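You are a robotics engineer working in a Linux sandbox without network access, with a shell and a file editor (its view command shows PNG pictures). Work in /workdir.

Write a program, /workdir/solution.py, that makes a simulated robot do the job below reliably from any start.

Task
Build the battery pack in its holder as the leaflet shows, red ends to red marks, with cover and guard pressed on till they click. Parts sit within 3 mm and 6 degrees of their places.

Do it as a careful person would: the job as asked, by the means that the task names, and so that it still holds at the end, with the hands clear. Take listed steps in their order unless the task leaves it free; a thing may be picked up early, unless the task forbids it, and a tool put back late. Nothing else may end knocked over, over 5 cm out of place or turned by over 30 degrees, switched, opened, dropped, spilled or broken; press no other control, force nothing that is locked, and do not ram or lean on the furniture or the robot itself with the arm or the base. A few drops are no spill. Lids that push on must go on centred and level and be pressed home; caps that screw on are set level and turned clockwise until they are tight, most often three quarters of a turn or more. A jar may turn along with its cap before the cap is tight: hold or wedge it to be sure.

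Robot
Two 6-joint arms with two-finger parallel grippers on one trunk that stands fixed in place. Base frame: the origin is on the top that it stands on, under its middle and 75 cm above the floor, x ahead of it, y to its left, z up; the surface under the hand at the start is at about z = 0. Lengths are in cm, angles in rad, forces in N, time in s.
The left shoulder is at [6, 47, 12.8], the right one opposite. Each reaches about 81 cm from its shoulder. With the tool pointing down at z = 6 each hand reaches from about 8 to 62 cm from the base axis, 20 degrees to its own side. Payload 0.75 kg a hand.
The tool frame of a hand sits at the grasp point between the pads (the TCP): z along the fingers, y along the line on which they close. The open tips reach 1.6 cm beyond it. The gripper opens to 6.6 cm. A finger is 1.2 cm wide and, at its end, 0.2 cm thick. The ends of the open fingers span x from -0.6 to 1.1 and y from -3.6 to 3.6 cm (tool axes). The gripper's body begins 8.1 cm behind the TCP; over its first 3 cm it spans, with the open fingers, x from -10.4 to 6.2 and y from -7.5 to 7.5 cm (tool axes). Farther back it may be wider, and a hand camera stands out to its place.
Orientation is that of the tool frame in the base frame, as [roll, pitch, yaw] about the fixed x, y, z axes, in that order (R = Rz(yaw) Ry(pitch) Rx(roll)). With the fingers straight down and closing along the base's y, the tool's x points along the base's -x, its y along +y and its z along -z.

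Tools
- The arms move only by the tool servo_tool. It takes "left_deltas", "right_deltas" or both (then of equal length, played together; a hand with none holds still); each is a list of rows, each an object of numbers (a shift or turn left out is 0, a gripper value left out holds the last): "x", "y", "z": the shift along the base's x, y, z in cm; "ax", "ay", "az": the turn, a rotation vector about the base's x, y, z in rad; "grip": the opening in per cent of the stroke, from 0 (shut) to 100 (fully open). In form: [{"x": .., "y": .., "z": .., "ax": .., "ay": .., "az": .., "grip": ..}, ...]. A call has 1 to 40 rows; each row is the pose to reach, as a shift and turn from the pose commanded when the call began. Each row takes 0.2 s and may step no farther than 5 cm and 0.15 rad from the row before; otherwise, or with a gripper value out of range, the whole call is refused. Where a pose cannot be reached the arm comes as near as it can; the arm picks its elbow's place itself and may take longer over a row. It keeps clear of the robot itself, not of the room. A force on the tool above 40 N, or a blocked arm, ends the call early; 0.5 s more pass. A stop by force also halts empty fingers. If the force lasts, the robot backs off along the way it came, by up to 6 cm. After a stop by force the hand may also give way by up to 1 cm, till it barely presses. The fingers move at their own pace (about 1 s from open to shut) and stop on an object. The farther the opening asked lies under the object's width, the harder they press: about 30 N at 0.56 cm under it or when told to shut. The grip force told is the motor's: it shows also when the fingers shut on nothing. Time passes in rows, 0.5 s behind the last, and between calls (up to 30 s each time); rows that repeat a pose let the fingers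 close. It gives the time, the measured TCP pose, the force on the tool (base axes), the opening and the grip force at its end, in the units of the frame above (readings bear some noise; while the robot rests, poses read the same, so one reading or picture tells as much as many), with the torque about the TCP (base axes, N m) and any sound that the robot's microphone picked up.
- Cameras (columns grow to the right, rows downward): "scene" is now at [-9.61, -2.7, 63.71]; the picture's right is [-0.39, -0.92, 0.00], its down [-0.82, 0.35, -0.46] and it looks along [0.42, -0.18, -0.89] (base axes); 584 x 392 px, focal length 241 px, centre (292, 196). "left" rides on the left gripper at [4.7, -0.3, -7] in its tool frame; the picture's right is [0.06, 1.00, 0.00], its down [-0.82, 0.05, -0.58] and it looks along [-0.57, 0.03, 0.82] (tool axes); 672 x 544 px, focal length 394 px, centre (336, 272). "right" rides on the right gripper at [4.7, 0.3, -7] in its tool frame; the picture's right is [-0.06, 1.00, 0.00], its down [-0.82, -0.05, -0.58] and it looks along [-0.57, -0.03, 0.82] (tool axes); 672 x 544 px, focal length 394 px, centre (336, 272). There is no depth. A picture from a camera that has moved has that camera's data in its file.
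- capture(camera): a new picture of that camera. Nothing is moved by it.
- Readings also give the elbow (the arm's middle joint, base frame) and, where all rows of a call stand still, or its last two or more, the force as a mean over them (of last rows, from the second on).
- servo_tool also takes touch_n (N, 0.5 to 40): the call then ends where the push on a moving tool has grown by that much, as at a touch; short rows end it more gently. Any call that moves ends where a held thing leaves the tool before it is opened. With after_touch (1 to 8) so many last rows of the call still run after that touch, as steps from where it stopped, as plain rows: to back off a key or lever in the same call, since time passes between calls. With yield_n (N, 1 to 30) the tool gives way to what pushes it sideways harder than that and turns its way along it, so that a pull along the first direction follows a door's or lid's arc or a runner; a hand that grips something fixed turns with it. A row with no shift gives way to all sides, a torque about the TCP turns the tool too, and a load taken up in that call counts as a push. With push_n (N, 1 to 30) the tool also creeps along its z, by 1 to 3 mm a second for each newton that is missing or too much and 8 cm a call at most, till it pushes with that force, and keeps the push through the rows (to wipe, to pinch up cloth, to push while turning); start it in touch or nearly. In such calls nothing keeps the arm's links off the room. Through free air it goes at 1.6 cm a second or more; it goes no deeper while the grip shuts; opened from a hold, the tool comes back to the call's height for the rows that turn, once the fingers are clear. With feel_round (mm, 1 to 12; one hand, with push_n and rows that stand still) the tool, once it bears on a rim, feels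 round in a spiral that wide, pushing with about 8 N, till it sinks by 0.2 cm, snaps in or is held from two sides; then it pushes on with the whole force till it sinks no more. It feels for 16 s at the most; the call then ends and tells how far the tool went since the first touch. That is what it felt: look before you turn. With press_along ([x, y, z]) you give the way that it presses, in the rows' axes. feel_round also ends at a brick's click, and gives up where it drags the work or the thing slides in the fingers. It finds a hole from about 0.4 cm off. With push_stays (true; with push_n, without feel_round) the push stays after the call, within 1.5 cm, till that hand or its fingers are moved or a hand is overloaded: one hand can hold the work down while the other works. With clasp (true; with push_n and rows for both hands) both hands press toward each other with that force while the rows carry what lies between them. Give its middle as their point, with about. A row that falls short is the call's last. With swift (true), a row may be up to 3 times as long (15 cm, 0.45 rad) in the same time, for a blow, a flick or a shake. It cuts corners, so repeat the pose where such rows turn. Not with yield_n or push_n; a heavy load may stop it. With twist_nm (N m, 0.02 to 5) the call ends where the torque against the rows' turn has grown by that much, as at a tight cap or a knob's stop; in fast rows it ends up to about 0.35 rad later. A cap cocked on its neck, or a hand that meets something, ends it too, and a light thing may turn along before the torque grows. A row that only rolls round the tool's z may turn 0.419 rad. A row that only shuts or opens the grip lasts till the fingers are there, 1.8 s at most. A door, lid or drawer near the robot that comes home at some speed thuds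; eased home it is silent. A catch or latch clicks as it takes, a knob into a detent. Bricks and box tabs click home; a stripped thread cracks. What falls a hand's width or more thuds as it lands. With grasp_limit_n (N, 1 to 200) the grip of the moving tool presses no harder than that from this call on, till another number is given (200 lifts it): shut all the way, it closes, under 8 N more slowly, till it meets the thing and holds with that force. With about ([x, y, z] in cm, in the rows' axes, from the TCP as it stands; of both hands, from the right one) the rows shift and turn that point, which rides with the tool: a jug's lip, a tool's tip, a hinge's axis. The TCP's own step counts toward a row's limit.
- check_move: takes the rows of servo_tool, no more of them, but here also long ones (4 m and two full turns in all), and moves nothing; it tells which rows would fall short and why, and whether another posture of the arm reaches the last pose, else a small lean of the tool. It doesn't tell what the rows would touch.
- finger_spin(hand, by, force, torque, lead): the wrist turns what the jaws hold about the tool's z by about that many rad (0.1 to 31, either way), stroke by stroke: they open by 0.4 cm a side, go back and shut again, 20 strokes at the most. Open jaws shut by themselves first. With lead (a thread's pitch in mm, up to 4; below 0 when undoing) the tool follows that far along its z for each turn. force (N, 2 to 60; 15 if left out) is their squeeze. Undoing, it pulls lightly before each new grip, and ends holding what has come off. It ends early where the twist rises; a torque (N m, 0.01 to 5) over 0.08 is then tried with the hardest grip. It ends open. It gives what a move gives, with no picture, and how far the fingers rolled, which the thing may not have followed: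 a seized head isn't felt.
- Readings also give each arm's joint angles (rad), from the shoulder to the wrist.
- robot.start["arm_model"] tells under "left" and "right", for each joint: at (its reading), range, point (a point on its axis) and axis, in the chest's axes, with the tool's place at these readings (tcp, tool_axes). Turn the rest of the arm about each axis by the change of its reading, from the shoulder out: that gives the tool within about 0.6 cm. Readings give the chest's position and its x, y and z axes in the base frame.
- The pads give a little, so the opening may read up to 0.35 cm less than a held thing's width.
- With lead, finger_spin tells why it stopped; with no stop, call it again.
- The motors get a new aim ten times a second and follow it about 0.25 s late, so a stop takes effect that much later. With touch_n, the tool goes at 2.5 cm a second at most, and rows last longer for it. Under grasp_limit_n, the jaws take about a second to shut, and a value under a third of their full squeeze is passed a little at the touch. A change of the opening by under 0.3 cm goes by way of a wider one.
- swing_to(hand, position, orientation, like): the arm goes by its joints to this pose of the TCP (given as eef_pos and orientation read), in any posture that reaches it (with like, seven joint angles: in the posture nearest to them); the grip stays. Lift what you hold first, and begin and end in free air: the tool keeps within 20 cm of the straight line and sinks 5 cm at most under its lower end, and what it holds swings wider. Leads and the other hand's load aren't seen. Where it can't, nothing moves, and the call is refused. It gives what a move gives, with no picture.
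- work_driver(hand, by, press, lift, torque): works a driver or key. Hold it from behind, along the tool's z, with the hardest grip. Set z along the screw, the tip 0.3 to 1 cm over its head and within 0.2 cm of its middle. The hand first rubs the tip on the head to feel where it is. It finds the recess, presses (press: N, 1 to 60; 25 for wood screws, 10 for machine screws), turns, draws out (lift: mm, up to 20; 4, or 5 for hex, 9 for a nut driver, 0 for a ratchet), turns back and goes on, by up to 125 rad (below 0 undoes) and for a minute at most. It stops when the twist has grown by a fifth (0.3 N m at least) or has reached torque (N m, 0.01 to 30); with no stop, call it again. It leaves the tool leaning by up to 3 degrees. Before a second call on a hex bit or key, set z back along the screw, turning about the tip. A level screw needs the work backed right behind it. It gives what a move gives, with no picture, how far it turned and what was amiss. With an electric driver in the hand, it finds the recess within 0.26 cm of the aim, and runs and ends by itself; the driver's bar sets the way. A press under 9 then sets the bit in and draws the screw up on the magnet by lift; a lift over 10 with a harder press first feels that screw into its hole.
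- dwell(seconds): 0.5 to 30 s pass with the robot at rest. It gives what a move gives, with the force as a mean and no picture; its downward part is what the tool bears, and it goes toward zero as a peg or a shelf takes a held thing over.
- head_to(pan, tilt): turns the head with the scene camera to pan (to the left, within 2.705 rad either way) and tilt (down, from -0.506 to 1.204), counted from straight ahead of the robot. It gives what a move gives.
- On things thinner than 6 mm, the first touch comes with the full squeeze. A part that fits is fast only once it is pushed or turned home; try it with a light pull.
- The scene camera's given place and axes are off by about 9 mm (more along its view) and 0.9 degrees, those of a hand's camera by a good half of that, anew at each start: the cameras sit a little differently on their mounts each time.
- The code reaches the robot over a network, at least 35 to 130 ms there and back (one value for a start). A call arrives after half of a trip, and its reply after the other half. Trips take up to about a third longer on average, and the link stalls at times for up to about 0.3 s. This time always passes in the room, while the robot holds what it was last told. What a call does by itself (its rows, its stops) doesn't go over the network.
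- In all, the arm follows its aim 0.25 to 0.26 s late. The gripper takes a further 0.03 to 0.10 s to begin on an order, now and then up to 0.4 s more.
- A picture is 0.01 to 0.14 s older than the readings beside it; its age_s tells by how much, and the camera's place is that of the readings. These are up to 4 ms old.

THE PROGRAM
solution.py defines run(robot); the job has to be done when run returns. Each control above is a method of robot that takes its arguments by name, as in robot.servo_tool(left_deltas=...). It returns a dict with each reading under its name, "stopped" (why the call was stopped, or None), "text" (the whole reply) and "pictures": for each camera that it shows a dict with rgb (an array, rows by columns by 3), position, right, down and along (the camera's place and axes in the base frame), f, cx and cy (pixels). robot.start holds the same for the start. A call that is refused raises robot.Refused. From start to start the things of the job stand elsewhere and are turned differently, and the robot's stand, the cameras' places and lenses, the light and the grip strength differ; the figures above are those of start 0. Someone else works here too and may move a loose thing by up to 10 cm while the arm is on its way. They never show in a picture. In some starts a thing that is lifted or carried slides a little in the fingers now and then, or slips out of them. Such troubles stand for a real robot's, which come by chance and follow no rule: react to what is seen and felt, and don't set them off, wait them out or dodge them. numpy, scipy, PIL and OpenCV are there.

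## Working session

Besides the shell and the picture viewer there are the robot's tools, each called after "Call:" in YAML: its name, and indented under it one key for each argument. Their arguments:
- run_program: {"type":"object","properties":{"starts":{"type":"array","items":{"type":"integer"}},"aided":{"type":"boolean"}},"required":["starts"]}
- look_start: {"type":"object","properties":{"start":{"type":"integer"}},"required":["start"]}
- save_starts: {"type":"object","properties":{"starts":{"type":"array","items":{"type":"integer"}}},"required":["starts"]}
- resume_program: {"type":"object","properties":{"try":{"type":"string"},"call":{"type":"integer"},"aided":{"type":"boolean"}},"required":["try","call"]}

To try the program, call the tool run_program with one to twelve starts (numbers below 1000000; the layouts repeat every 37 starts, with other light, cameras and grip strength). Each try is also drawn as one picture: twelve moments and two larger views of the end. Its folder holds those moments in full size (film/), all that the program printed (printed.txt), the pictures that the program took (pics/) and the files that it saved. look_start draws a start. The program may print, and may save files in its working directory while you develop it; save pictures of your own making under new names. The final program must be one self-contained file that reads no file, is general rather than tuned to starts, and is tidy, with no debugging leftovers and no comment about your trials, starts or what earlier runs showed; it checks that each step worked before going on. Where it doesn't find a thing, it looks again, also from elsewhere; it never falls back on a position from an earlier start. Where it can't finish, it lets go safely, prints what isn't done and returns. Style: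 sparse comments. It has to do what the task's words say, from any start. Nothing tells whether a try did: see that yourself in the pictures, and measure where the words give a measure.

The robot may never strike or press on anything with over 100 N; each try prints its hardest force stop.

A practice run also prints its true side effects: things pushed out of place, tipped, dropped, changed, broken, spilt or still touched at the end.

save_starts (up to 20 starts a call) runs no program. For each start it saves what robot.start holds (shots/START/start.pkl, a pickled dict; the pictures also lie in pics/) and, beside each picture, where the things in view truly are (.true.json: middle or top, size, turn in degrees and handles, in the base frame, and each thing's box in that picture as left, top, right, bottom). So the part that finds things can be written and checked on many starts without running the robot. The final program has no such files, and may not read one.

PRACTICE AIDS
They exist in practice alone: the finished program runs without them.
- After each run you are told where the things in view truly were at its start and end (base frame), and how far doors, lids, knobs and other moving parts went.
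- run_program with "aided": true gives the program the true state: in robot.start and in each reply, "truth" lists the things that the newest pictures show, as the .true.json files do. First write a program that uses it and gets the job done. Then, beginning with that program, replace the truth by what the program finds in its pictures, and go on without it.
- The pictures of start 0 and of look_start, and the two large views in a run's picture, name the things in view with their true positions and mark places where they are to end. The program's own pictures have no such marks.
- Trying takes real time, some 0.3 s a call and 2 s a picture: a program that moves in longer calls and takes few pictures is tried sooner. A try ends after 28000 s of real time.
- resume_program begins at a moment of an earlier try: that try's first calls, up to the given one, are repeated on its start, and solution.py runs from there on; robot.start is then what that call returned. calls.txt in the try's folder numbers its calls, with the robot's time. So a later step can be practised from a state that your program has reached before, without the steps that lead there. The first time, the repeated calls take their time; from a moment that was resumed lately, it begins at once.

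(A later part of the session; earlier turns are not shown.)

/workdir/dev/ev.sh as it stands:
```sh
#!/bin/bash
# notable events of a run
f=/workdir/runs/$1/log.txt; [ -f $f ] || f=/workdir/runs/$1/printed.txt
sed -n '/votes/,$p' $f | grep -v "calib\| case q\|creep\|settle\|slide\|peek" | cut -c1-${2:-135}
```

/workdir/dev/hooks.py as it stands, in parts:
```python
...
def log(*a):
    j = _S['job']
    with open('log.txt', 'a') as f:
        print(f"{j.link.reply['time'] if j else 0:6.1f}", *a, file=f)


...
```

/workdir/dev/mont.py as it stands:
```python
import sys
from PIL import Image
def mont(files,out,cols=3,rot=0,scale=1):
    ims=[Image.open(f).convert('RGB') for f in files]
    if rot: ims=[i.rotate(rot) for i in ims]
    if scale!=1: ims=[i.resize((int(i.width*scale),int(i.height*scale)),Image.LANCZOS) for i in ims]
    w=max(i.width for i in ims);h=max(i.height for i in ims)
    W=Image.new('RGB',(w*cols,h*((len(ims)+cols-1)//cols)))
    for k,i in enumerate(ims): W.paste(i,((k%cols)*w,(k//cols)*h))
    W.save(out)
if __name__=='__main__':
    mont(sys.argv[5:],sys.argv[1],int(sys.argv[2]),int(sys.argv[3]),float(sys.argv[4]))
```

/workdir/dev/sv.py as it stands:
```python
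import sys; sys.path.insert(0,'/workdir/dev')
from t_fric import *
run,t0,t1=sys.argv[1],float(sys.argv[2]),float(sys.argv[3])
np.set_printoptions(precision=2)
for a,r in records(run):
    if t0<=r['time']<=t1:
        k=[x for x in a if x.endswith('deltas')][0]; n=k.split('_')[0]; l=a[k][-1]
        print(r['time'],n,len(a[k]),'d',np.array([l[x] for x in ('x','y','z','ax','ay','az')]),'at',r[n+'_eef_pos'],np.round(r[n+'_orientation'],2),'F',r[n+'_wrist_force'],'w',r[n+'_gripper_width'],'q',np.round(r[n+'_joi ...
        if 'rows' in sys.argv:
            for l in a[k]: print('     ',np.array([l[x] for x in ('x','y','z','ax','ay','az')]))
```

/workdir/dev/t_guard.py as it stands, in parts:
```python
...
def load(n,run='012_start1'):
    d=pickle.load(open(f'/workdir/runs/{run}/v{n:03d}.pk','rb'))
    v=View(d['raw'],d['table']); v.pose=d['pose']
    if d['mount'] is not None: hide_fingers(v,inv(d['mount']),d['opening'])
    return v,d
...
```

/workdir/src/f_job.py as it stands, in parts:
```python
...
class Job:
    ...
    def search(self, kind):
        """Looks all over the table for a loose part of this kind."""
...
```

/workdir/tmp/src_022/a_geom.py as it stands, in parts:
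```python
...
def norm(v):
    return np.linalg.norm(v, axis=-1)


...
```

```bash
cd /workdir && for s in 65 74 76 78 80 82 84 86; do echo "== $s"; grep -A40 INJECT runs/023_start$s/log.txt | grep "INJECT\|locate\|REPLY" | awk '/INJECT/{print substr($0,1,90); n=0; next} n<1{print "      ",substr($0,1,90); n++} /REPLY/{print "      ",substr($0,1,150)}' | grep -v snap; done
```

```text
== 65
 270.6 INJECT cell 15 15 [27.57  2.51  9.97] case [27.79  0.58]
        282.7 locate cell q=0.95 n=84 f030_045 at [27.88  2.8   2.77] d [ 0.13  0.04 -0.73  0.02 
 364.9 INJECT clamp 8 39 [23.73 21.47 10.46] case [27.8   0.55]
        366.1 REPLY None ['heard: thud']
        366.1 REPLY None ['heard: thud']
 450.2 INJECT board 1 20 [ 18.62 -14.47   4.45] case [28.09  0.25]
        462.9 locate board q=0.97 n=338 f049_074 at [ 18.51 -15.28  -0.03] d [-0.67 -0.01 -0.53  
 532.0 INJECT cover 14 19 [27.33 -9.52 10.6 ] case [28.09  0.27]
        542.3 locate cover q=0.11 n=25 f058_087 at [27.63 -6.64  3.53] d [ 0.05  0.32  0.03 -0.  
== 74
 292.6 INJECT cell 3 16 [12.51 24.23 10.89] case [26.85 -3.82]
        293.8 REPLY None ['heard: thud']
        293.8 REPLY None ['heard: thud']
 462.5 INJECT clamp 2 36 [37.56 -3.52  6.23] case [26.26 -4.43]
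        473.9 locate clamp q=0.85 n=200 f051_074 at [37.59 -3.67  0.05] d [-0.19  0.1  -0.45 -0.0
 555.3 INJECT board 24 37 [21.9  -7.82 10.05] case [26.28 -4.38]
        568.9 locate board q=0.94 n=285 f060_087 at [17.74 -9.32 -0.03] d [ -3.46   2.82  -3.53  
 637.5 INJECT cover 17 23 [ 26.15 -17.03   9.43] case [26.27 -4.38]
        649.7 locate cover q=0.84 n=182 f069_100 at [ 25.96 -16.43   2.49] d [ 0.15 -2.33 -1.01 2
        668.0 REPLY stopped in row 9 (right hand): the held thing left the tool; the commanded pose is now the measured one []
 757.8 INJECT guard 2 18 [ 13.68 -32.89   6.43] case [26.29 -4.37]
        768.7 locate guard q=0.95 n=82 f082_120 at [ 13.75 -37.35  -0.12] d [-0.39 -4.4  -0.62  0
        831.0 REPLY stopped in row 2 (right hand): the force on the tool passed its limit at 40 N (the readings are from after the stop); the commanded pose 
== 76
 206.7 INJECT cell 19 36 [22.44  5.1  10.13] case [28.12 -3.21]
        216.9 locate cell q=0.17 n=20 f022_029 at [22.83  4.39  3.53] d [ 0.03 -0.46  0.03 -0.01 
 482.5 INJECT clamp 6 19 [29.02 25.93 10.4 ] case [28.13 -3.34]
        483.7 REPLY None ['heard: thud']
        483.7 REPLY None ['heard: thud']
 584.9 INJECT board 13 40 [16.46 -6.38  8.61] case [27.32 -3.82]
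        596.7 locate board q=0.94 n=305 f065_092 at [16.87 -6.85 -0.07] d [  0.24   0.4   -0.57  
 672.8 INJECT cover 7 35 [ 39.17 -22.42  11.73] case [27.31 -3.84]
        674.9 REPLY None ['heard: thud']
        674.9 REPLY None ['heard: thud']
 756.1 INJECT guard 2 18 [ 17.12 -21.68   6.5 ] case [27.31 -3.84]
        771.2 locate guard q=0.98 n=174 f082_115 at [ 18.75 -17.02  -0.17] d [   5.26    0.09   -
== 78
 219.2 INJECT cell 31 39 [26.89 -0.99 10.22] case [26.76 -3.71]
        241.1 locate cell q=0.84 n=105 f024_035 at [27.84 -3.68  4.1 ] d [-2.4   0.3   0.6  -0.01
 430.2 INJECT clamp 2 19 [10.04 27.58  6.24] case [26.77 -3.71]
        441.7 locate clamp q=0.74 n=197 f045_068 at [10.05 27.56  0.01] d [-0.11  0.07 -0.49  0.0
 521.9 INJECT board 14 36 [ 22.11 -27.52   8.32] case [26.99 -3.84]
        532.3 locate board q=0.92 n=291 f054_081 at [ 22.37 -27.46  -0.02] d [ 0.87  0.54 -0.52  
 603.8 INJECT cover 4 22 [ 37.93 -44.28  11.41] case [27.  -3.8]
        604.8 REPLY None ['heard: thud']
        604.8 REPLY None ['heard: thud']
 689.7 INJECT guard 7 17 [ 27.15 -16.26  10.56] case [27.01 -3.77]
        691.0 REPLY None ['heard: thud']
        691.0 REPLY None ['heard: thud']
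== 80
 281.8 INJECT cell 7 15 [18.17 12.58 10.31] case [27.06 -3.75]
        294.2 locate cell q=0.97 n=111 f030_045 at [17.07 12.94  0.78] d [ 1.46  3.    0.28  0.01
 426.4 INJECT clamp 28 33 [29.57 -3.76 11.72] case [27.29 -4.19]
        441.8 locate clamp q=0.95 n=213 f045_068 at [29.43 -3.86  3.91] d [ 0.85 -0.22  0.41  0.0
 521.5 INJECT board 4 22 [ 25.27 -24.09   8.65] case [27.27 -4.23]
        534.2 locate board q=0.83 n=271 f054_081 at [ 25.28 -24.02   0.  ] d [ 1.13 -0.04 -0.5  -
 611.2 INJECT cover 5 14 [ 39.21 -20.05  11.59] case [27.24 -4.27]
        612.4 REPLY None ['heard: thud']
        612.4 REPLY None ['heard: thud']
 698.6 INJECT guard 1 35 [ 22.17 -40.67   4.31] case [27.24 -4.27]
        709.4 locate guard q=0.73 n=111 f071_104 at [ 22.3  -42.3   -0.09] d [ 0.25  1.57 -0.59 -
== 82
 221.3 INJECT cell 33 37 [26.61  5.49  9.95] case [27.9   6.79]
        235.8 locate cell q=0.89 n=107 f024_035 at [26.74  6.78  3.33] d [  1.56  -0.14  -0.17   
 424.0 INJECT clamp 15 16 [28.56  6.48 10.66] case [27.84  6.91]
        435.2 locate clamp q=0.98 n=247 f045_068 at [36.25  7.11  0.08] d [ 8.32 -0.06 -3.42 -0.0
 540.5 INJECT board 41 49 [24.69  1.76  9.11] case [27.59  6.  ]
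        562.1 locate board q=0.17 n=36 f057_086 at [25.45  6.02  3.02] d [ 2.2   2.84 -0.48 -0.  
 639.9 INJECT cover 7 18 [ 34.88 -17.71  11.53] case [27.59  6.  ]
        641.6 REPLY None ['heard: thud']
        641.6 REPLY None ['heard: thud']
 736.5 INJECT guard 6 22 [ 22.23 -31.52  10.48] case [27.59  6.  ]
        738.2 REPLY None ['heard: thud']
        738.2 REPLY None ['heard: thud']
== 84
 112.3 INJECT cell 2 14 [ 0.15 12.31  8.45] case [16.72  1.22]
        125.8 locate cell q=0.97 n=111 f012_015 at [ 0.26 12.4   1.43] d [ 0.26 -0.14  0.93  0.02
== 86
  97.5 INJECT cell 1 14 [16.81 22.78  6.28] case [26.63  6.29]
        108.6 locate cell q=0.96 n=105 f012_015 at [16.73 22.76  1.5 ] d [ 0.09 -0.15  1.    0.  
 393.4 INJECT clamp 28 44 [30.35 15.46 10.53] case [26.61  6.25]
        406.2 locate clamp q=0.97 n=125 f045_068 at [29.78 20.56  0.  ] d [ -5.75   0.91  -3.5   
 488.3 INJECT board 33 37 [25.53  4.73 11.3 ] case [26.6   6.28]
        504.9 locate board q=0.00 n=0 f054_081 at [35.18  5.71  0.  ] d [  9.18   2.04  -3.5    0
 592.5 INJECT cover 9 16 [31.68 -9.02 11.39] case [26.89  5.86]
        594.1 REPLY None ['heard: thud']
        594.1 REPLY None ['heard: thud']
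 694.4 INJECT guard 32 37 [24.52  1.42  9.16] case [26.89  5.86]
        714.0 locate guard q=0.50 n=32 f071_105 at [32.15  4.6   5.46] d [  -7.23   -0.21    1.96
```

```bash
cd /workdir && dev/ev.sh 023_start74 150 | grep -B14 -A6 "REPLY stopped" | head -60; echo; dev/ev.sh 023_start65 150 | tail -22
```

```text
 614.7 plan cover right 0.03 pick [0.37 0.   5.75 0.   3.14 0.  ] width 3.16 True
 622.0 locate cover q=0.98 n=208 f067_098 at [ 23.83 -48.22  -0.08] d [-1.81 -0.9  -0.08  0.22 -0.22 -2.24]
 622.0 plan cover right 0.0 pick [0.37 0.   5.75 0.   3.14 0.  ] width 3.16 True
 624.0 locate cover q=0.97 n=183 f068_099 at [ 23.8  -48.24  -0.05] d [-0.03 -0.    0.03  0.07 -0.17 -0.01]
 631.8 grasp cover left 0.01 width 3.12 [ 0.05  0.09  0.04  0.17 -0.23  0.39]
 637.5 INJECT cover 17 23 [ 26.15 -17.03   9.43] case [26.27 -4.38]
 641.4 DROPPED cover [ 25.94 -14.1   15.93] None
 649.7 locate cover q=0.84 n=182 f069_100 at [ 25.96 -16.43   2.49] d [ 0.15 -2.33 -1.01 20.95 -1.09 -1.56]
 649.7 plan cover right 0.03 pick [ 0.    0.37  5.75 -2.22  2.22  0.  ] width 2.58 True
 653.6 locate cover q=0.04 n=12 f070_101 at [ 25.68 -15.67  -0.09] d [ -0.29  -0.2   -2.69 -18.43  12.07  61.33]
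 653.6 locate cover q=0.95 n=196 f070_102 at [ 25.95 -16.4    2.5 ] d [-0.01  0.03 -0.    0.18  0.16 -0.28]
 653.6 plan cover right 0.0 pick [ 0.    0.37  5.75 -2.22  2.22  0.  ] width 2.58 True
 656.6 locate cover q=0.88 n=182 f071_103 at [ 25.94 -16.41   2.5 ] d [-0.02 -0.01  0.    0.12  0.12  0.11]
 664.4 grasp cover left -0.01 width 2.52 [ 0.15 -0.03  0.05 -0.28 -0.09 -0.03]
 668.0 REPLY stopped in row 9 (right hand): the held thing left the tool; the commanded pose is now the measured one []
 668.0 DROPPED cover [ 26.5  -12.34  17.05] stopped in row 9 (right hand): the held thing left the tool; the commanded pose is now the measured one
 674.6 locate cover q=0.53 n=41 f072_104 at [ 16.16 -15.65  -0.06] d [-10.36  -3.94  -3.56  -0.    -0.01 113.28]
 674.6 locate cover q=0.06 n=5 f072_105 at [ 44.51 -14.22   0.22] d [18.01 -2.99 -3.28 -0.    0.   38.47]
 674.6 locate cover q=0.18 n=49 f072_106 at [ 26.61 -11.32   2.94] d [ 0.16  0.21 -0.56 -0.01 -0.02 -2.39]
 681.4 locate cover q=0.26 n=61 f073_107 at [ 20.63 -17.69   0.32] d [-5.93 -6.05 -3.18 -0.03 -0.01 13.86]
 681.4 locate cover q=0.02 n=2 f073_108 at [ 26.71 -27.72  -0.  ] d [ -0.02 -16.19  -3.5   -0.     0.    33.73]
--
 768.7 CHECK 16 right hand would fall short: row 16 (row 16: the arm would m ... (row 16: the arm would meet the robot's body; short by 2.3 cm and 0.0
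 768.7 plan guard right 3.7 pick [ 0.2   1.01  1.78  1.75 -2.14  0.4 ] width 3.3 True
 773.2 locate guard q=0.97 n=142 f083_121 at [ 13.66 -37.39  -0.15] d [-0.1  -0.02 -0.03 -0.    0.    0.15]
 773.2 plan guard right 3.51 pick [ 1.01  0.2   1.78  0.27 -2.68  0.06] width 3.9 True
 779.2 locate guard q=0.97 n=142 f084_122 at [ 13.58 -37.41  -0.12] d [-0.07 -0.01  0.03  0.01 -0.01  0.01]
 789.3 grasp guard left 0.44 width 6.27 [-0.11 -0.07 -0.43  0.11 -0.24 -0.24]
 791.7 plan guard right 3.62 pick [ 1.01  0.2   1.78  0.27 -2.68  0.06] width 3.9 True
 795.2 locate guard q=0.97 n=142 f085_123 at [ 13.6  -37.4   -0.13] d [ 0.02  0.01 -0.01 -0.01 -0.    0.01]
 795.2 CHECK 7 right hand would fall short: row 7 (row 7: the arm would mee ... (row 7: the arm would meet the robot's body; short by 0.4 cm and 0.0 r
 795.2 CHECK 9 right hand would fall short: row 9 (row 9: the arm would mee ... (row 9: the arm would meet the robot's body; short by 2.8 cm and 0.0 r
 795.2 plan guard right 3.96 pick [ 0.2   1.01  1.78  1.75 -2.14  0.4 ] width 3.3 True
 801.4 locate guard q=0.97 n=142 f086_124 at [ 13.63 -37.43  -0.14] d [ 0.03 -0.04 -0.01  0.   -0.    0.08]
 808.2 grasp guard left 0.05 width 3.24 [-0.03 -0.05  0.01  0.07  0.   -0.37]
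 819.5 held guard q=0.81 n=141 f087_125 at [26.36 -5.05 10.54] d [ 0.03  0.75 -0.19 37.24 -1.    0.97]
 831.0 REPLY stopped in row 2 (right hand): the force on the tool passed its limit at 40 N (the readings are from after the stop); the commanded pose 
 836.2 plan guard right 0.04 pick [ 0.    0.37  1.9  -2.22  2.22  0.  ] width 3.3 True
 841.8 locate guard q=0.92 n=123 f088_127 at [ 30.07 -27.9   -0.4 ] d [ -0.07   2.31  -5.07  -0.79  -0.48 165.22]
 841.8 plan guard right 0.98 pick [-0.   -0.37  1.9   2.22  2.22 -0.  ] width 3.3 True
 846.2 locate guard q=0.90 n=160 f089_128 at [ 30.09 -28.02  -0.2 ] d [-0.05  0.11  0.2   0.    0.01 -0.17]
 855.9 grasp guard left 0.04 width 3.18 [-0.01 -0.01  0.05  0.26 -0.02  0.18]
 866.1 held guard q=0.87 n=152 f090_129 at [26.51 -4.34 10.76] d [ 0.   -0.01 -0.   -0.17 -0.32  0.13]

 642.4 locate cover q=0.04 n=8 f069_108 at [ 4.53 -3.16 -0.11] d [ 0.33 -0.2  -0.11  0.    0.    3.28]
 651.1 locate cover q=0.08 n=17 f070_109 at [ 4.54 -3.04  0.07] d [ 0.43 -0.15  0.07  0.    0.01  7.49]
 651.1 CHECK 40 right hand would fall short: row 39, 40 (row 39: the arm wou ... (row 39: the arm would meet the robot's body; short by 1.4 cm and 0.0
 651.1 CHECK 40 right hand would fall short: row 39, 40 (row 39: the arm wou ... (row 39: the arm would meet the robot's body; short by 1.1 cm and 0.1
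 651.1 CHECK 40 right hand would fall short: row 39, 40 (row 39: the arm wou ... (row 39: the arm would meet the robot's body; short by 1.2 cm and 0.1
 651.1 CHECK 40 right hand would fall short: row 39, 40 (row 39: the arm wou ... (row 39: the arm would meet the robot's body; short by 1.0 cm and 0.0
 664.2 locate cover q=0.45 n=122 f071_110 at [  9.3  -10.68  -1.07] d [ -3.8   -8.09  -1.07  13.12   6.6  115.86]
 664.2 locate cover q=0.10 n=24 f071_111 at [17.51 -5.8  -0.01] d [  4.53 -12.76  -0.01  -0.    -0.    33.53]
 664.2 locate cover q=0.17 n=19 f071_112 at [  6.14 -19.01   0.16] d [-12.59  -9.52   0.16  -0.     0.    23.77]
 664.2 locate cover q=0.08 n=17 f071_113 at [ 4.53 -3.51  0.01] d [ 0.03 -0.37  0.01  0.   -0.   -1.28]
 681.1 locate cover q=0.01 n=2 f073_114 at [ -0.37 -57.99   0.03] d [-0.42  0.01  0.03 -0.   -0.   -1.85]
 686.9 locate cover q=0.09 n=26 f074_115 at [  4.12 -61.95  -0.03] d [  4.07  -3.95  -0.03  -0.    -0.02 177.69]
 686.9 locate cover q=0.00 n=1 f074_116 at [  0.2  -58.     0.02] d [ 0.15  0.    0.02  0.    0.   -0.27]
 698.1 locate cover q=0.11 n=11 f075_117 at [ -9.05 -66.71   0.03] d [-9.1  -8.71  0.03 -0.   -0.   58.76]
 698.1 locate cover q=0.00 n=1 f075_118 at [  0.31 -58.    -0.03] d [ 0.26 -0.   -0.03  0.    0.    2.27]
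 704.2 locate cover q=0.08 n=7 f076_119 at [-10.84 -62.69   0.01] d [-13.44   2.99   0.01   0.     0.   -11.73]
 704.2 locate cover q=0.07 n=13 f076_120 at [ -7.34 -49.09  -0.06] d [ 0.16 -0.51 -0.06  0.   -0.    0.46]
 711.4 locate cover q=0.14 n=36 f077_121 at [-12.71 -61.33   0.  ] d [-12.08   4.86   0.    -0.     0.    -4.06]
 711.4 locate cover q=0.08 n=20 f077_122 at [ -8.26 -49.75   0.04] d [-0.5   0.41  0.04 -0.   -0.   -1.14]
 723.6 locate cover q=0.02 n=4 f078_123 at [ -7.77 -49.14   0.09] d [ 0.11 -0.08  0.09  0.    0.   -2.97]
 723.6 CHECK 40 right hand would fall short: row 13, 14, 15, 16, 17, 18, 19, ... (row 13: the arm would meet the robot's body; short by 0.5 cm and 0.0
 723.6 CHECK 40 right hand would fall short: row 13, 14, 15, 16, 17, 18, 19, ... (row 13: the arm would meet the robot's body; short by 0.5 cm and 0.0
```

```bash
cd /workdir && dev/ev.sh 023_start84 130 | grep -v "CHECK\|perched\|level" | sed -n 1,62p; sed -n '/ 819.5 held guard/,/ 836.2 plan/p' runs/023_start74/log.txt | cut -c1-150 | head -30
```

```text
  84.3 votes [ 16. -14.  16. -14.  16. -10.] parts [('cell', array([ 0.8, 12.2])), ('cell', array([ 0.9, 16.9])), ('cell', array([
  84.3 plan cell left 1.12 pick [ 0.    2.27  1.3   2.14  2.14 -0.16] width 1.8 True
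  98.1 locate cell q=0.96 n=122 f010_013 at [ 0.05 12.32  1.44] d [-0.17 -0.7  -0.26  0.07 -0.   -0.57]
  98.1 plan cell left 1.04 pick [ 0.    2.27  1.3   2.14  2.14 -0.16] width 1.8 True
 101.3 locate cell q=0.81 n=105 f011_014 at [ 0.14 12.31  1.61] d [ 0.01  0.1   0.17  0.07 -0.    0.18]
 109.5 grasp cell left -0.02 width 1.7 [-0.04 -0.12  0.07 -0.14 -0.39 -0.37]
 112.3 INJECT cell 2 14 [ 0.15 12.31  8.45] case [16.72  1.22]
 116.4 DROPPED cell [ 2.7  12.64 12.05] None
 125.8 locate cell q=0.97 n=111 f012_015 at [ 0.26 12.4   1.43] d [ 0.26 -0.14  0.93  0.02 -0.   -0.5 ]
 125.8 plan cell left 1.09 pick [ 0.    2.27  1.3   2.14  2.14 -0.16] width 1.8 True
 132.2 locate cell q=0.94 n=120 f013_016 at [ 0.1  12.42  1.46] d [-0.02 -0.16  0.04  0.06 -0.    0.12]
 132.2 plan cell left 1.04 pick [ 0.    2.27  1.3   2.14  2.14 -0.16] width 1.8 True
 134.4 locate cell q=0.80 n=102 f014_017 at [ 0.21 12.49  1.61] d [-0.06  0.11  0.14  0.04  0.    0.08]
 143.7 grasp cell left -0.11 width 1.69 [ 0.13 -0.11  0.14  0.35  0.24 -0.15]
 149.9 held cell q=0.67 n=82 f015_018 at [16.72 -3.3  10.7 ] d [ 0.02 -0.02 -0.03  2.54 -0.09  0.4 ]
 155.7 held cell q=0.74 n=93 f016_020 at [17.16 -3.24  4.73] d [-0.01  0.08  0.12 -1.08  0.05 -0.21]
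 179.1 DONE cell
 179.1 plan cell left 1.09 pick [ 0.    2.27  1.3   2.14  2.14 -0.16] width 1.8 True
 186.5 locate cell q=0.95 n=120 f019_026 at [ 0.31 17.05  1.56] d [ 0.21 -0.42 -0.85  0.07 -0.   -0.45]
 186.5 plan cell left 1.04 pick [ 0.    2.27  1.3   2.14  2.14 -0.16] width 1.8 True
 190.0 locate cell q=0.87 n=112 f020_027 at [ 0.3  17.04  1.67] d [-0.01  0.01  0.12  0.09 -0.   -0.07]
 197.0 grasp cell left -0.08 width 1.69 [ 0.03 -0.    0.17 -0.75  0.04  0.29]
 208.3 held cell q=0.71 n=89 f021_028 at [16.75  5.39 10.84] d [-0.    0.07 -0.01  0.89  0.03  0.08]
 215.2 held cell q=0.82 n=102 f022_030 at [17.12  5.48  4.57] d [0.   0.02 0.02 0.01 0.02 0.1 ]
 239.9 DONE cell
 239.9 plan cell left 0.77 pick [-0.   -2.03  1.2  -2.22  2.22  0.  ] width 1.8 True
 246.2 locate cell q=0.87 n=108 f025_036 at [ 0.39 21.62  1.53] d [-0.09  0.05 -0.02 -0.05 -0.    7.06]
 246.2 plan cell left 0.72 pick [-0.   -2.03  1.2  -2.22  2.22  0.  ] width 1.8 True
 248.6 locate cell q=0.82 n=106 f026_037 at [ 0.33 21.64  1.62] d [-0.02 -0.06  0.09 -0.06  0.    0.02]
 255.7 grasp cell left -0.07 width 1.69 [-0.08 -0.04  0.14  0.5   0.53 -0.1 ]
 259.5 REPLY stopped in row 8 (left hand): the held thing left the tool; the commanded pose is now the measured one []
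 259.5 DROPPED cell [ 0.32 19.44 11.66] stopped in row 8 (left hand): the held thing left the tool; the commanded pose is now the 
 261.3 REPLY None ['heard: thud']
 268.6 locate cell q=0.01 n=1 f027_038 at [ 2.23 19.07  0.48] d [-0.23 -0.   -0.02  0.    0.   -1.13]
 275.6 locate cell q=0.89 n=59 f028_039 at [ 0.37 26.35  1.54] d [  -6.58   -4.02    1.04   -0.      0.01 -162.43]
 275.6 plan cell left 0.77 pick [ 0.    2.03  1.2   2.22  2.22 -0.  ] width 1.8 True
 278.8 locate cell q=0.96 n=124 f029_040 at [ 0.4  26.23  1.54] d [-0.12 -0.03 -0.    0.1   0.   -0.02]
 278.8 plan cell left 0.76 pick [ 0.    2.03  1.2   2.22  2.22 -0.  ] width 1.8 True
 281.1 locate cell q=0.86 n=113 f030_041 at [ 0.4  26.29  1.66] d [ 0.06 -0.    0.12  0.08 -0.   -0.11]
 288.2 grasp cell left 0.04 width 1.69 [-0.08  0.02  0.02  0.4  -0.12 -0.14]
 295.1 held cell q=0.74 n=95 f031_042 at [16.84 -1.17 10.61] d [ 0.    0.01 -0.1   3.14 -0.    0.16]
 301.5 held cell q=0.74 n=96 f032_044 at [16.36 -1.14  4.75] d [-0.    0.02  0.02  0.02 -0.   -0.02]
 320.2 DONE cell
 320.2 plan cell left 0.77 pick [ 0.    2.03  1.2   2.22  2.22 -0.  ] width 1.8 True
 326.7 locate cell q=0.93 n=102 f035_050 at [ 0.54 30.97  1.48] d [ 5.01  0.57 -0.05  0.04 -0.    6.9 ]
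 326.7 plan cell left 1.31 pick [ 0.    2.77  1.2  -2.22  2.22  0.  ] width 1.8 True
 338.6 locate cell q=0.96 n=89 f036_051 at [ 0.44 30.92  1.62] d [-0.05  0.1   0.14 -0.03  0.    0.04]
 345.8 grasp cell left -0.01 width 1.69 [-0.08 -0.06  0.01 -0.23 -0.58  0.54]
 352.6 held cell q=0.83 n=77 f037_052 at [16.92  3.17 11.09] d [-0.   -0.08  0.12 -2.3   0.01 -0.05]
 359.1 held cell q=0.85 n=80 f038_054 at [16.26  3.31  4.72] d [ 0.01 -0.05  0.07 -0.01 -0.01  0.12]
 384.5 DONE cell
 384.5 plan cell left 0.97 pick [ 0.    2.03  1.2   2.22  2.22 -0.  ] width 1.8 True
 391.4 locate cell q=0.18 n=23 f041_060 at [ 0.54 31.31  1.53] d [ 0.8   0.26  0.    0.   -0.    7.03]
 396.9 locate cell q=0.03 n=4 f042_061 at [ 0.75 30.92  1.51] d [ 0.44 -0.   -0.02  0.   -0.    5.15]
 404.1 locate cell q=0.17 n=22 f043_062 at [ 0.43 30.87  1.58] d [ 0.35  0.3   0.05 -0.    0.    7.22]
 416.0 locate cell q=0.30 n=34 f044_063 at [ 0.37 30.82  1.14] d [ 0.29  0.37 -0.39  0.   -0.    6.98]
 451.5 locate cell q=0.90 n=57 f049_064 at [17.51 -1.62  3.03] d [  0.49  -0.58  -0.47   0.    -0.   -60.77]
 451.5 locate cell q=0.92 n=80 f049_065 at [17.63  2.98  2.76] d [  2.69  -4.62  -0.74  -6.96 -12.2  -59.94]
 451.5 locate cell q=0.11 n=8 f049_066 at [17.52 -2.67  3.32] d [-0.04  0.32 -0.18 -0.   -0.    0.59]
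 459.0 locate cell q=0.90 n=93 f050_067 at [17.68  2.78  3.06] d [  2.55  -4.48  -0.44  -0.03   0.02 -60.17]
 459.0 locate cell q=0.86 n=57 f050_068 at [17.62  4.9   3.41] d [  3.66  -6.28  -0.09  -0.    -0.   119.39]
 459.0 locate cell q=0.26 n=18 f050_069 at [17.35 -2.71  3.42] d [ 0.09  0.44 -0.08 -0.    0.    1.13]
 819.5 held guard q=0.81 n=141 f087_125 at [26.36 -5.05 10.54] d [ 0.03  0.75 -0.19 37.24 -1.    0.97]
 819.5 case q=0.72 n=111 f087_126 at [26.35 -4.32 -0.02] d [ 0.06  0.06 -0.02  0.28 -0.23 -0.01]
 819.5   calib right chi 4.5 local [ 0.04  0.04 -0.02  0.25 -0.21  0.  ]
 831.0 REPLY stopped in row 2 (right hand): the force on the tool passed its limit at 40 N (the readings are from after the stop); the commanded pose 
 832.9   creep [-0.    0.01 -0.7   0.   -0.   -0.  ] F [ -5.3 -13.2  34.7] w 3.24
 836.2 plan guard right 0.04 pick [ 0.    0.37  1.9  -2.22  2.22  0.  ] width 3.3 True
```

View /workdir/runs/023_start84/film.png

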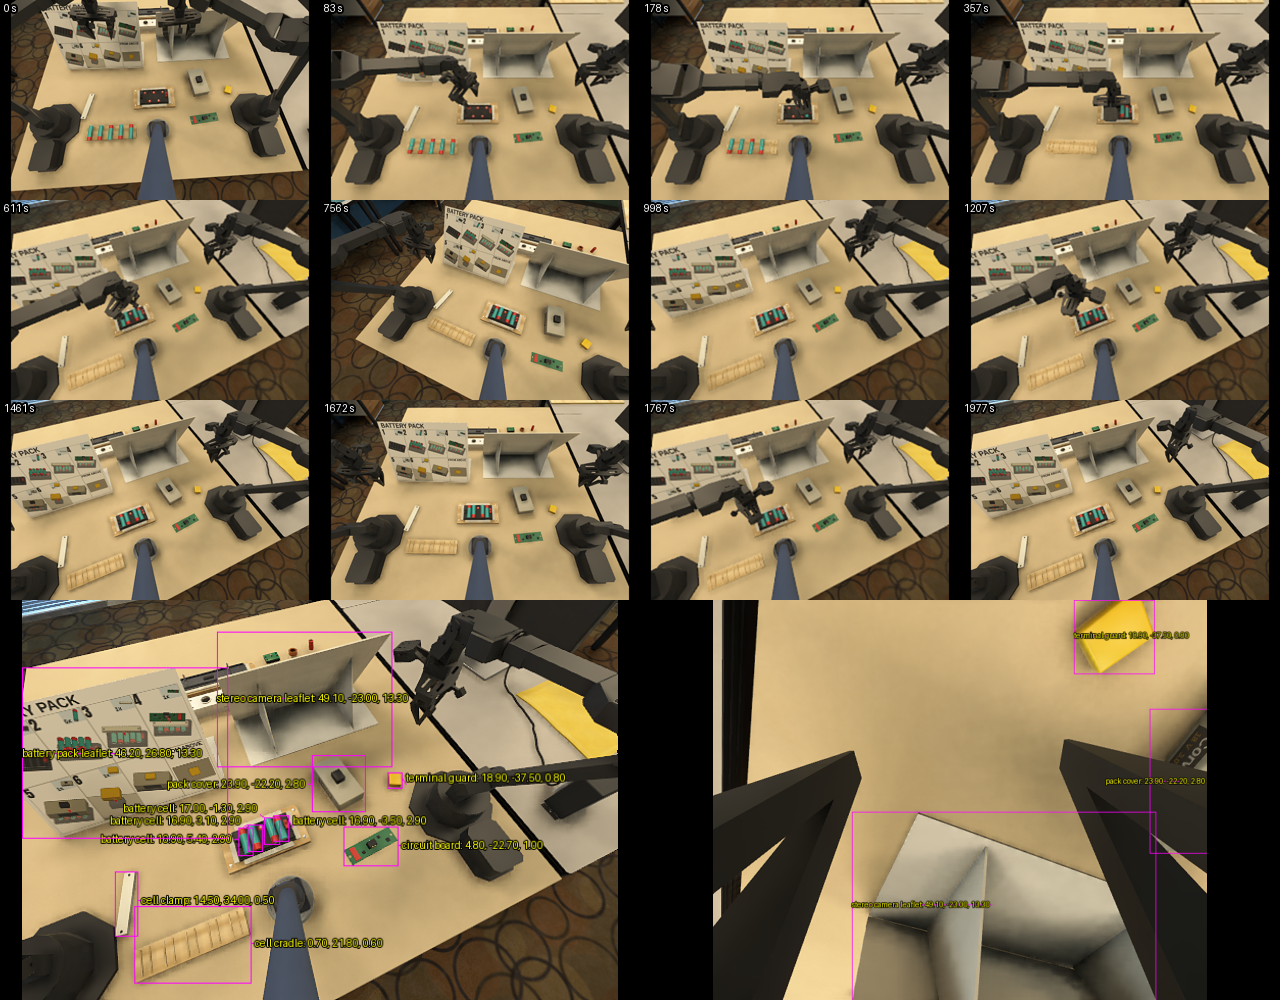

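```bash
cd /workdir && python3 - <<'E'
import re,glob,numpy as np,os
np.set_printoptions(precision=2,suppress=True,linewidth=200)
n={}
for d in sorted(glob.glob('runs/019*')+glob.glob('runs/02*')):
    f=d+'/log.txt'
    if not os.path.exists(f): f=d+'/printed.txt'
    k=0; inj=False; t0=0
    for l in open(f):
        if ' grasp ' in l: k+=1; inj=False; t0=float(l.split()[0]); n[l.split()[2]]=n.get(l.split()[2],0)+1
        if 'INJECT' in l: inj=True
        if 'DROPPED' in l and not inj: print(d[5:],k,'after',round(float(l.split()[0])-t0,1),l[:50].strip())
        m=re.search(r'held (\w+) q=([\d.]+).* d \[(.*?)\]',l)
        if m:
            v=np.array(m[3].split(),float)
            if np.linalg.norm(v[:3])>0.38 or np.linalg.norm(v[3:])>6: print(d[5:],k,'   slide',m[1],m[2],v)
print(n)
E
```

```text
019_start60 7    slide board 0.81 [ -0.01  -0.39  -0.83 -26.15   0.44  -0.53]
019_start73 9    slide guard 0.40 [  0.34   0.01   0.12  -0.05 -33.28  -0.76]
020_start41 7    slide board 0.78 [ 0.1   0.03 -0.99 -0.08 -0.17 -0.11]
020_start47 6    slide clamp 0.76 [-0.01  0.8   0.    1.3   0.04  0.59]
020_start53 7    slide board 0.22 [  0.4    0.1   -0.43  -0.15 -19.18   0.05]
020_start55 2 after 3.5 142.3 DROPPED cell [22.24 16.4  11.98] stopped in
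020_start55 8    slide board 0.78 [-0.    0.02 -0.39  1.11 -0.02 -0.13]
021_start40 6    slide clamp 0.72 [ 0.   -0.2   0.03 -6.27  0.    0.2 ]
021_start40 6    slide clamp 0.94 [ 0.   -0.7  -0.02  1.28  0.09  0.06]
022_start63 1 after 4.2 101.9 DROPPED cell [23.24 10.74 11.25] stopped in
022_start63 2    slide cell 0.71 [-0.02  0.21  0.34  1.09 -0.03  0.4 ]
022_start63 3 after 1.5 187.5 DROPPED cell [30.18 27.26  5.21] None
022_start63 9    slide board 0.80 [ 0.    0.05 -0.58  2.4   0.03 -0.2 ]
022_start63 10    slide cover 0.86 [ 0.05  0.09 -0.63  0.66 -0.51  0.01]
022_start64 5    slide cell 0.66 [-0.01  1.4   0.19 -4.    0.   -0.01]
022_start64 8    slide board 0.69 [-0.44  0.13 -0.36  3.14 23.91 -0.29]
022_start66 1    slide cell 0.71 [ 0.02 -0.14 -0.22 -8.08 -0.04  0.32]
022_start66 3 after 2.6 190.8 DROPPED cell [17.65 32.63  7.47] stopped in
022_start68 1 after 1.5 101.2 DROPPED cell [31.8  20.28  5.11] None
023_start74 4 after 1.4 266.2 DROPPED cell [10.54 24.25  5.34] None
023_start74 6 after 1.4 320.2 DROPPED cell [ 9.51 24.69  5.14] None
023_start74 12    slide board 0.81 [ 0.01  0.07 -0.38  2.   -0.02 -0.27]
023_start74 14 after 3.6 668.0 DROPPED cover [ 26.5  -12.34  17.05] stoppe
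023_start74 18    slide guard 0.81 [ 0.03  0.75 -0.19 37.24 -1.    0.97]
023_start76 1 after 5.0 112.6 DROPPED cell [25.28 -7.68 13.54] stopped in
023_start76 6 after 2.9 348.7 DROPPED cell [15.52 26.82 10.87] stopped in
023_start84 4 after 3.8 259.5 DROPPED cell [ 0.32 19.44 11.66] stopped in
{'cell': 238, 'clamp': 49, 'board': 51, 'cover': 51, 'guard': 48}
```

```bash
cd /workdir && ls runs/022_start63/f0{34,35,40,41}* && python3 dev/mont.py tmp/m.png 2 0 1 runs/022_start63/f034_049*.jpg runs/022_start63/f035_050*.jpg runs/022_start63/f040_059*.jpg runs/023_start84/f043_062*.jpg; python3 - <<'E'
import json,glob
for f in sorted(glob.glob('/workdir/shots/1/pics/*scene.true.json')+glob.glob('/workdir/shots/1/*scene.true.json'))[:1]:
    for t in json.load(open(f)):
        if 'crad' in str(t): print(t)
E
```

```text
runs/022_start63/f034_049_locate_cell.jpg
runs/022_start63/f035_050_locate_cell.jpg
runs/022_start63/f040_059_locate_cell.jpg
runs/022_start63/f041_060_locate_cell.jpg
```

View /workdir/tmp/m.png

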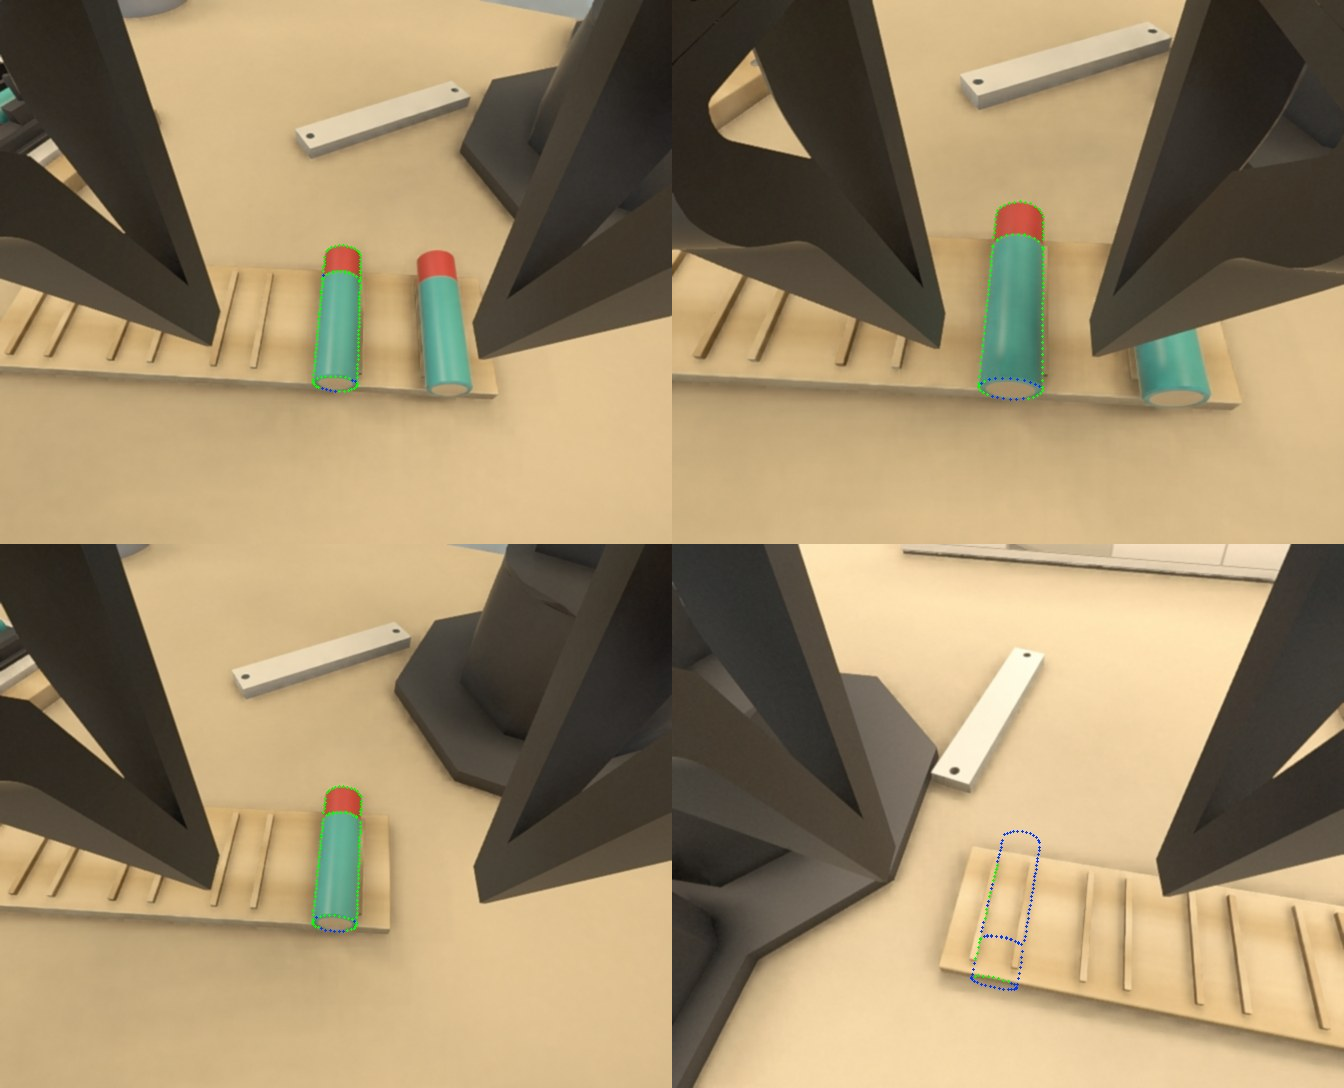

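```bash
cd /workdir && python3 dev/sv.py 023_start74 819 837 | cut -c1-190; python3 dev/mont.py tmp/m.png 3 0 0.7 runs/023_start74/f086_124*.jpg runs/023_start74/f087_125*.jpg runs/023_start74/f088_127*.jpg
```

```text
819.5 right 2 d [-0.08 -0.34  2.42  0.08 -0.04  0.  ] at [26.77, -4.45, 13.19] [ 3.13 -0.52  1.54] F [4.3, 6.2, 0.6] w 3.24 q  
827.4 right 32 d [  2.8  -20.03   0.18  -0.37   0.49   2.76] at [29.63, -24.21, 14.98] [-2.73 -0.79 -2.2 ] F [-0.2, 1.2, 1.9] w 3.24 q  
830.1 right 11 d [  0.19  -3.74 -10.42  -0.2    0.37   0.25] at [29.96, -28.1, 5.95] [ 3.04 -1.1  -1.52] F [-5.0, -8.3, 28.1] w 3.24 q  
831.0 right 2 d [-0.14  0.28 -2.02  0.06 -0.03  0.02] at [29.99, -28.1, 5.95] [ 3.03 -1.09 -1.51] F [-0.8, 0.5, 2.1] w 3.24 q  stopped in row 2 (right hand): the force on the tool passed its
832.0 right 2 d [-0.27  0.02 -2.5   0.04 -0.03  0.01] at [30.16, -28.14, 5.13] [ 3.09 -1.04 -1.55] F [-3.0, -10.5, 28.9] w 3.24 q  
832.9 right 2 d [-0.01  0.   -0.4  -0.   -0.   -0.  ] at [30.16, -28.15, 5.11] [ 3.09 -1.04 -1.55] F [-5.3, -13.2, 34.7] w 3.24 q  
834.5 right 4 d [0. 0. 0. 0. 0. 0.] at [30.2, -28.16, 5.05] [ 3.1  -1.04 -1.55] F [-4.2, -10.4, 34.9] w 4.53 q  
836.2 right 6 d [ 0.27  0.25  3.81  0.02 -0.02  0.01] at [29.86, -28.11, 5.99] [ 3.1  -1.05 -1.56] F [-0.9, -1.3, -3.4] w 4.53 q  
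```

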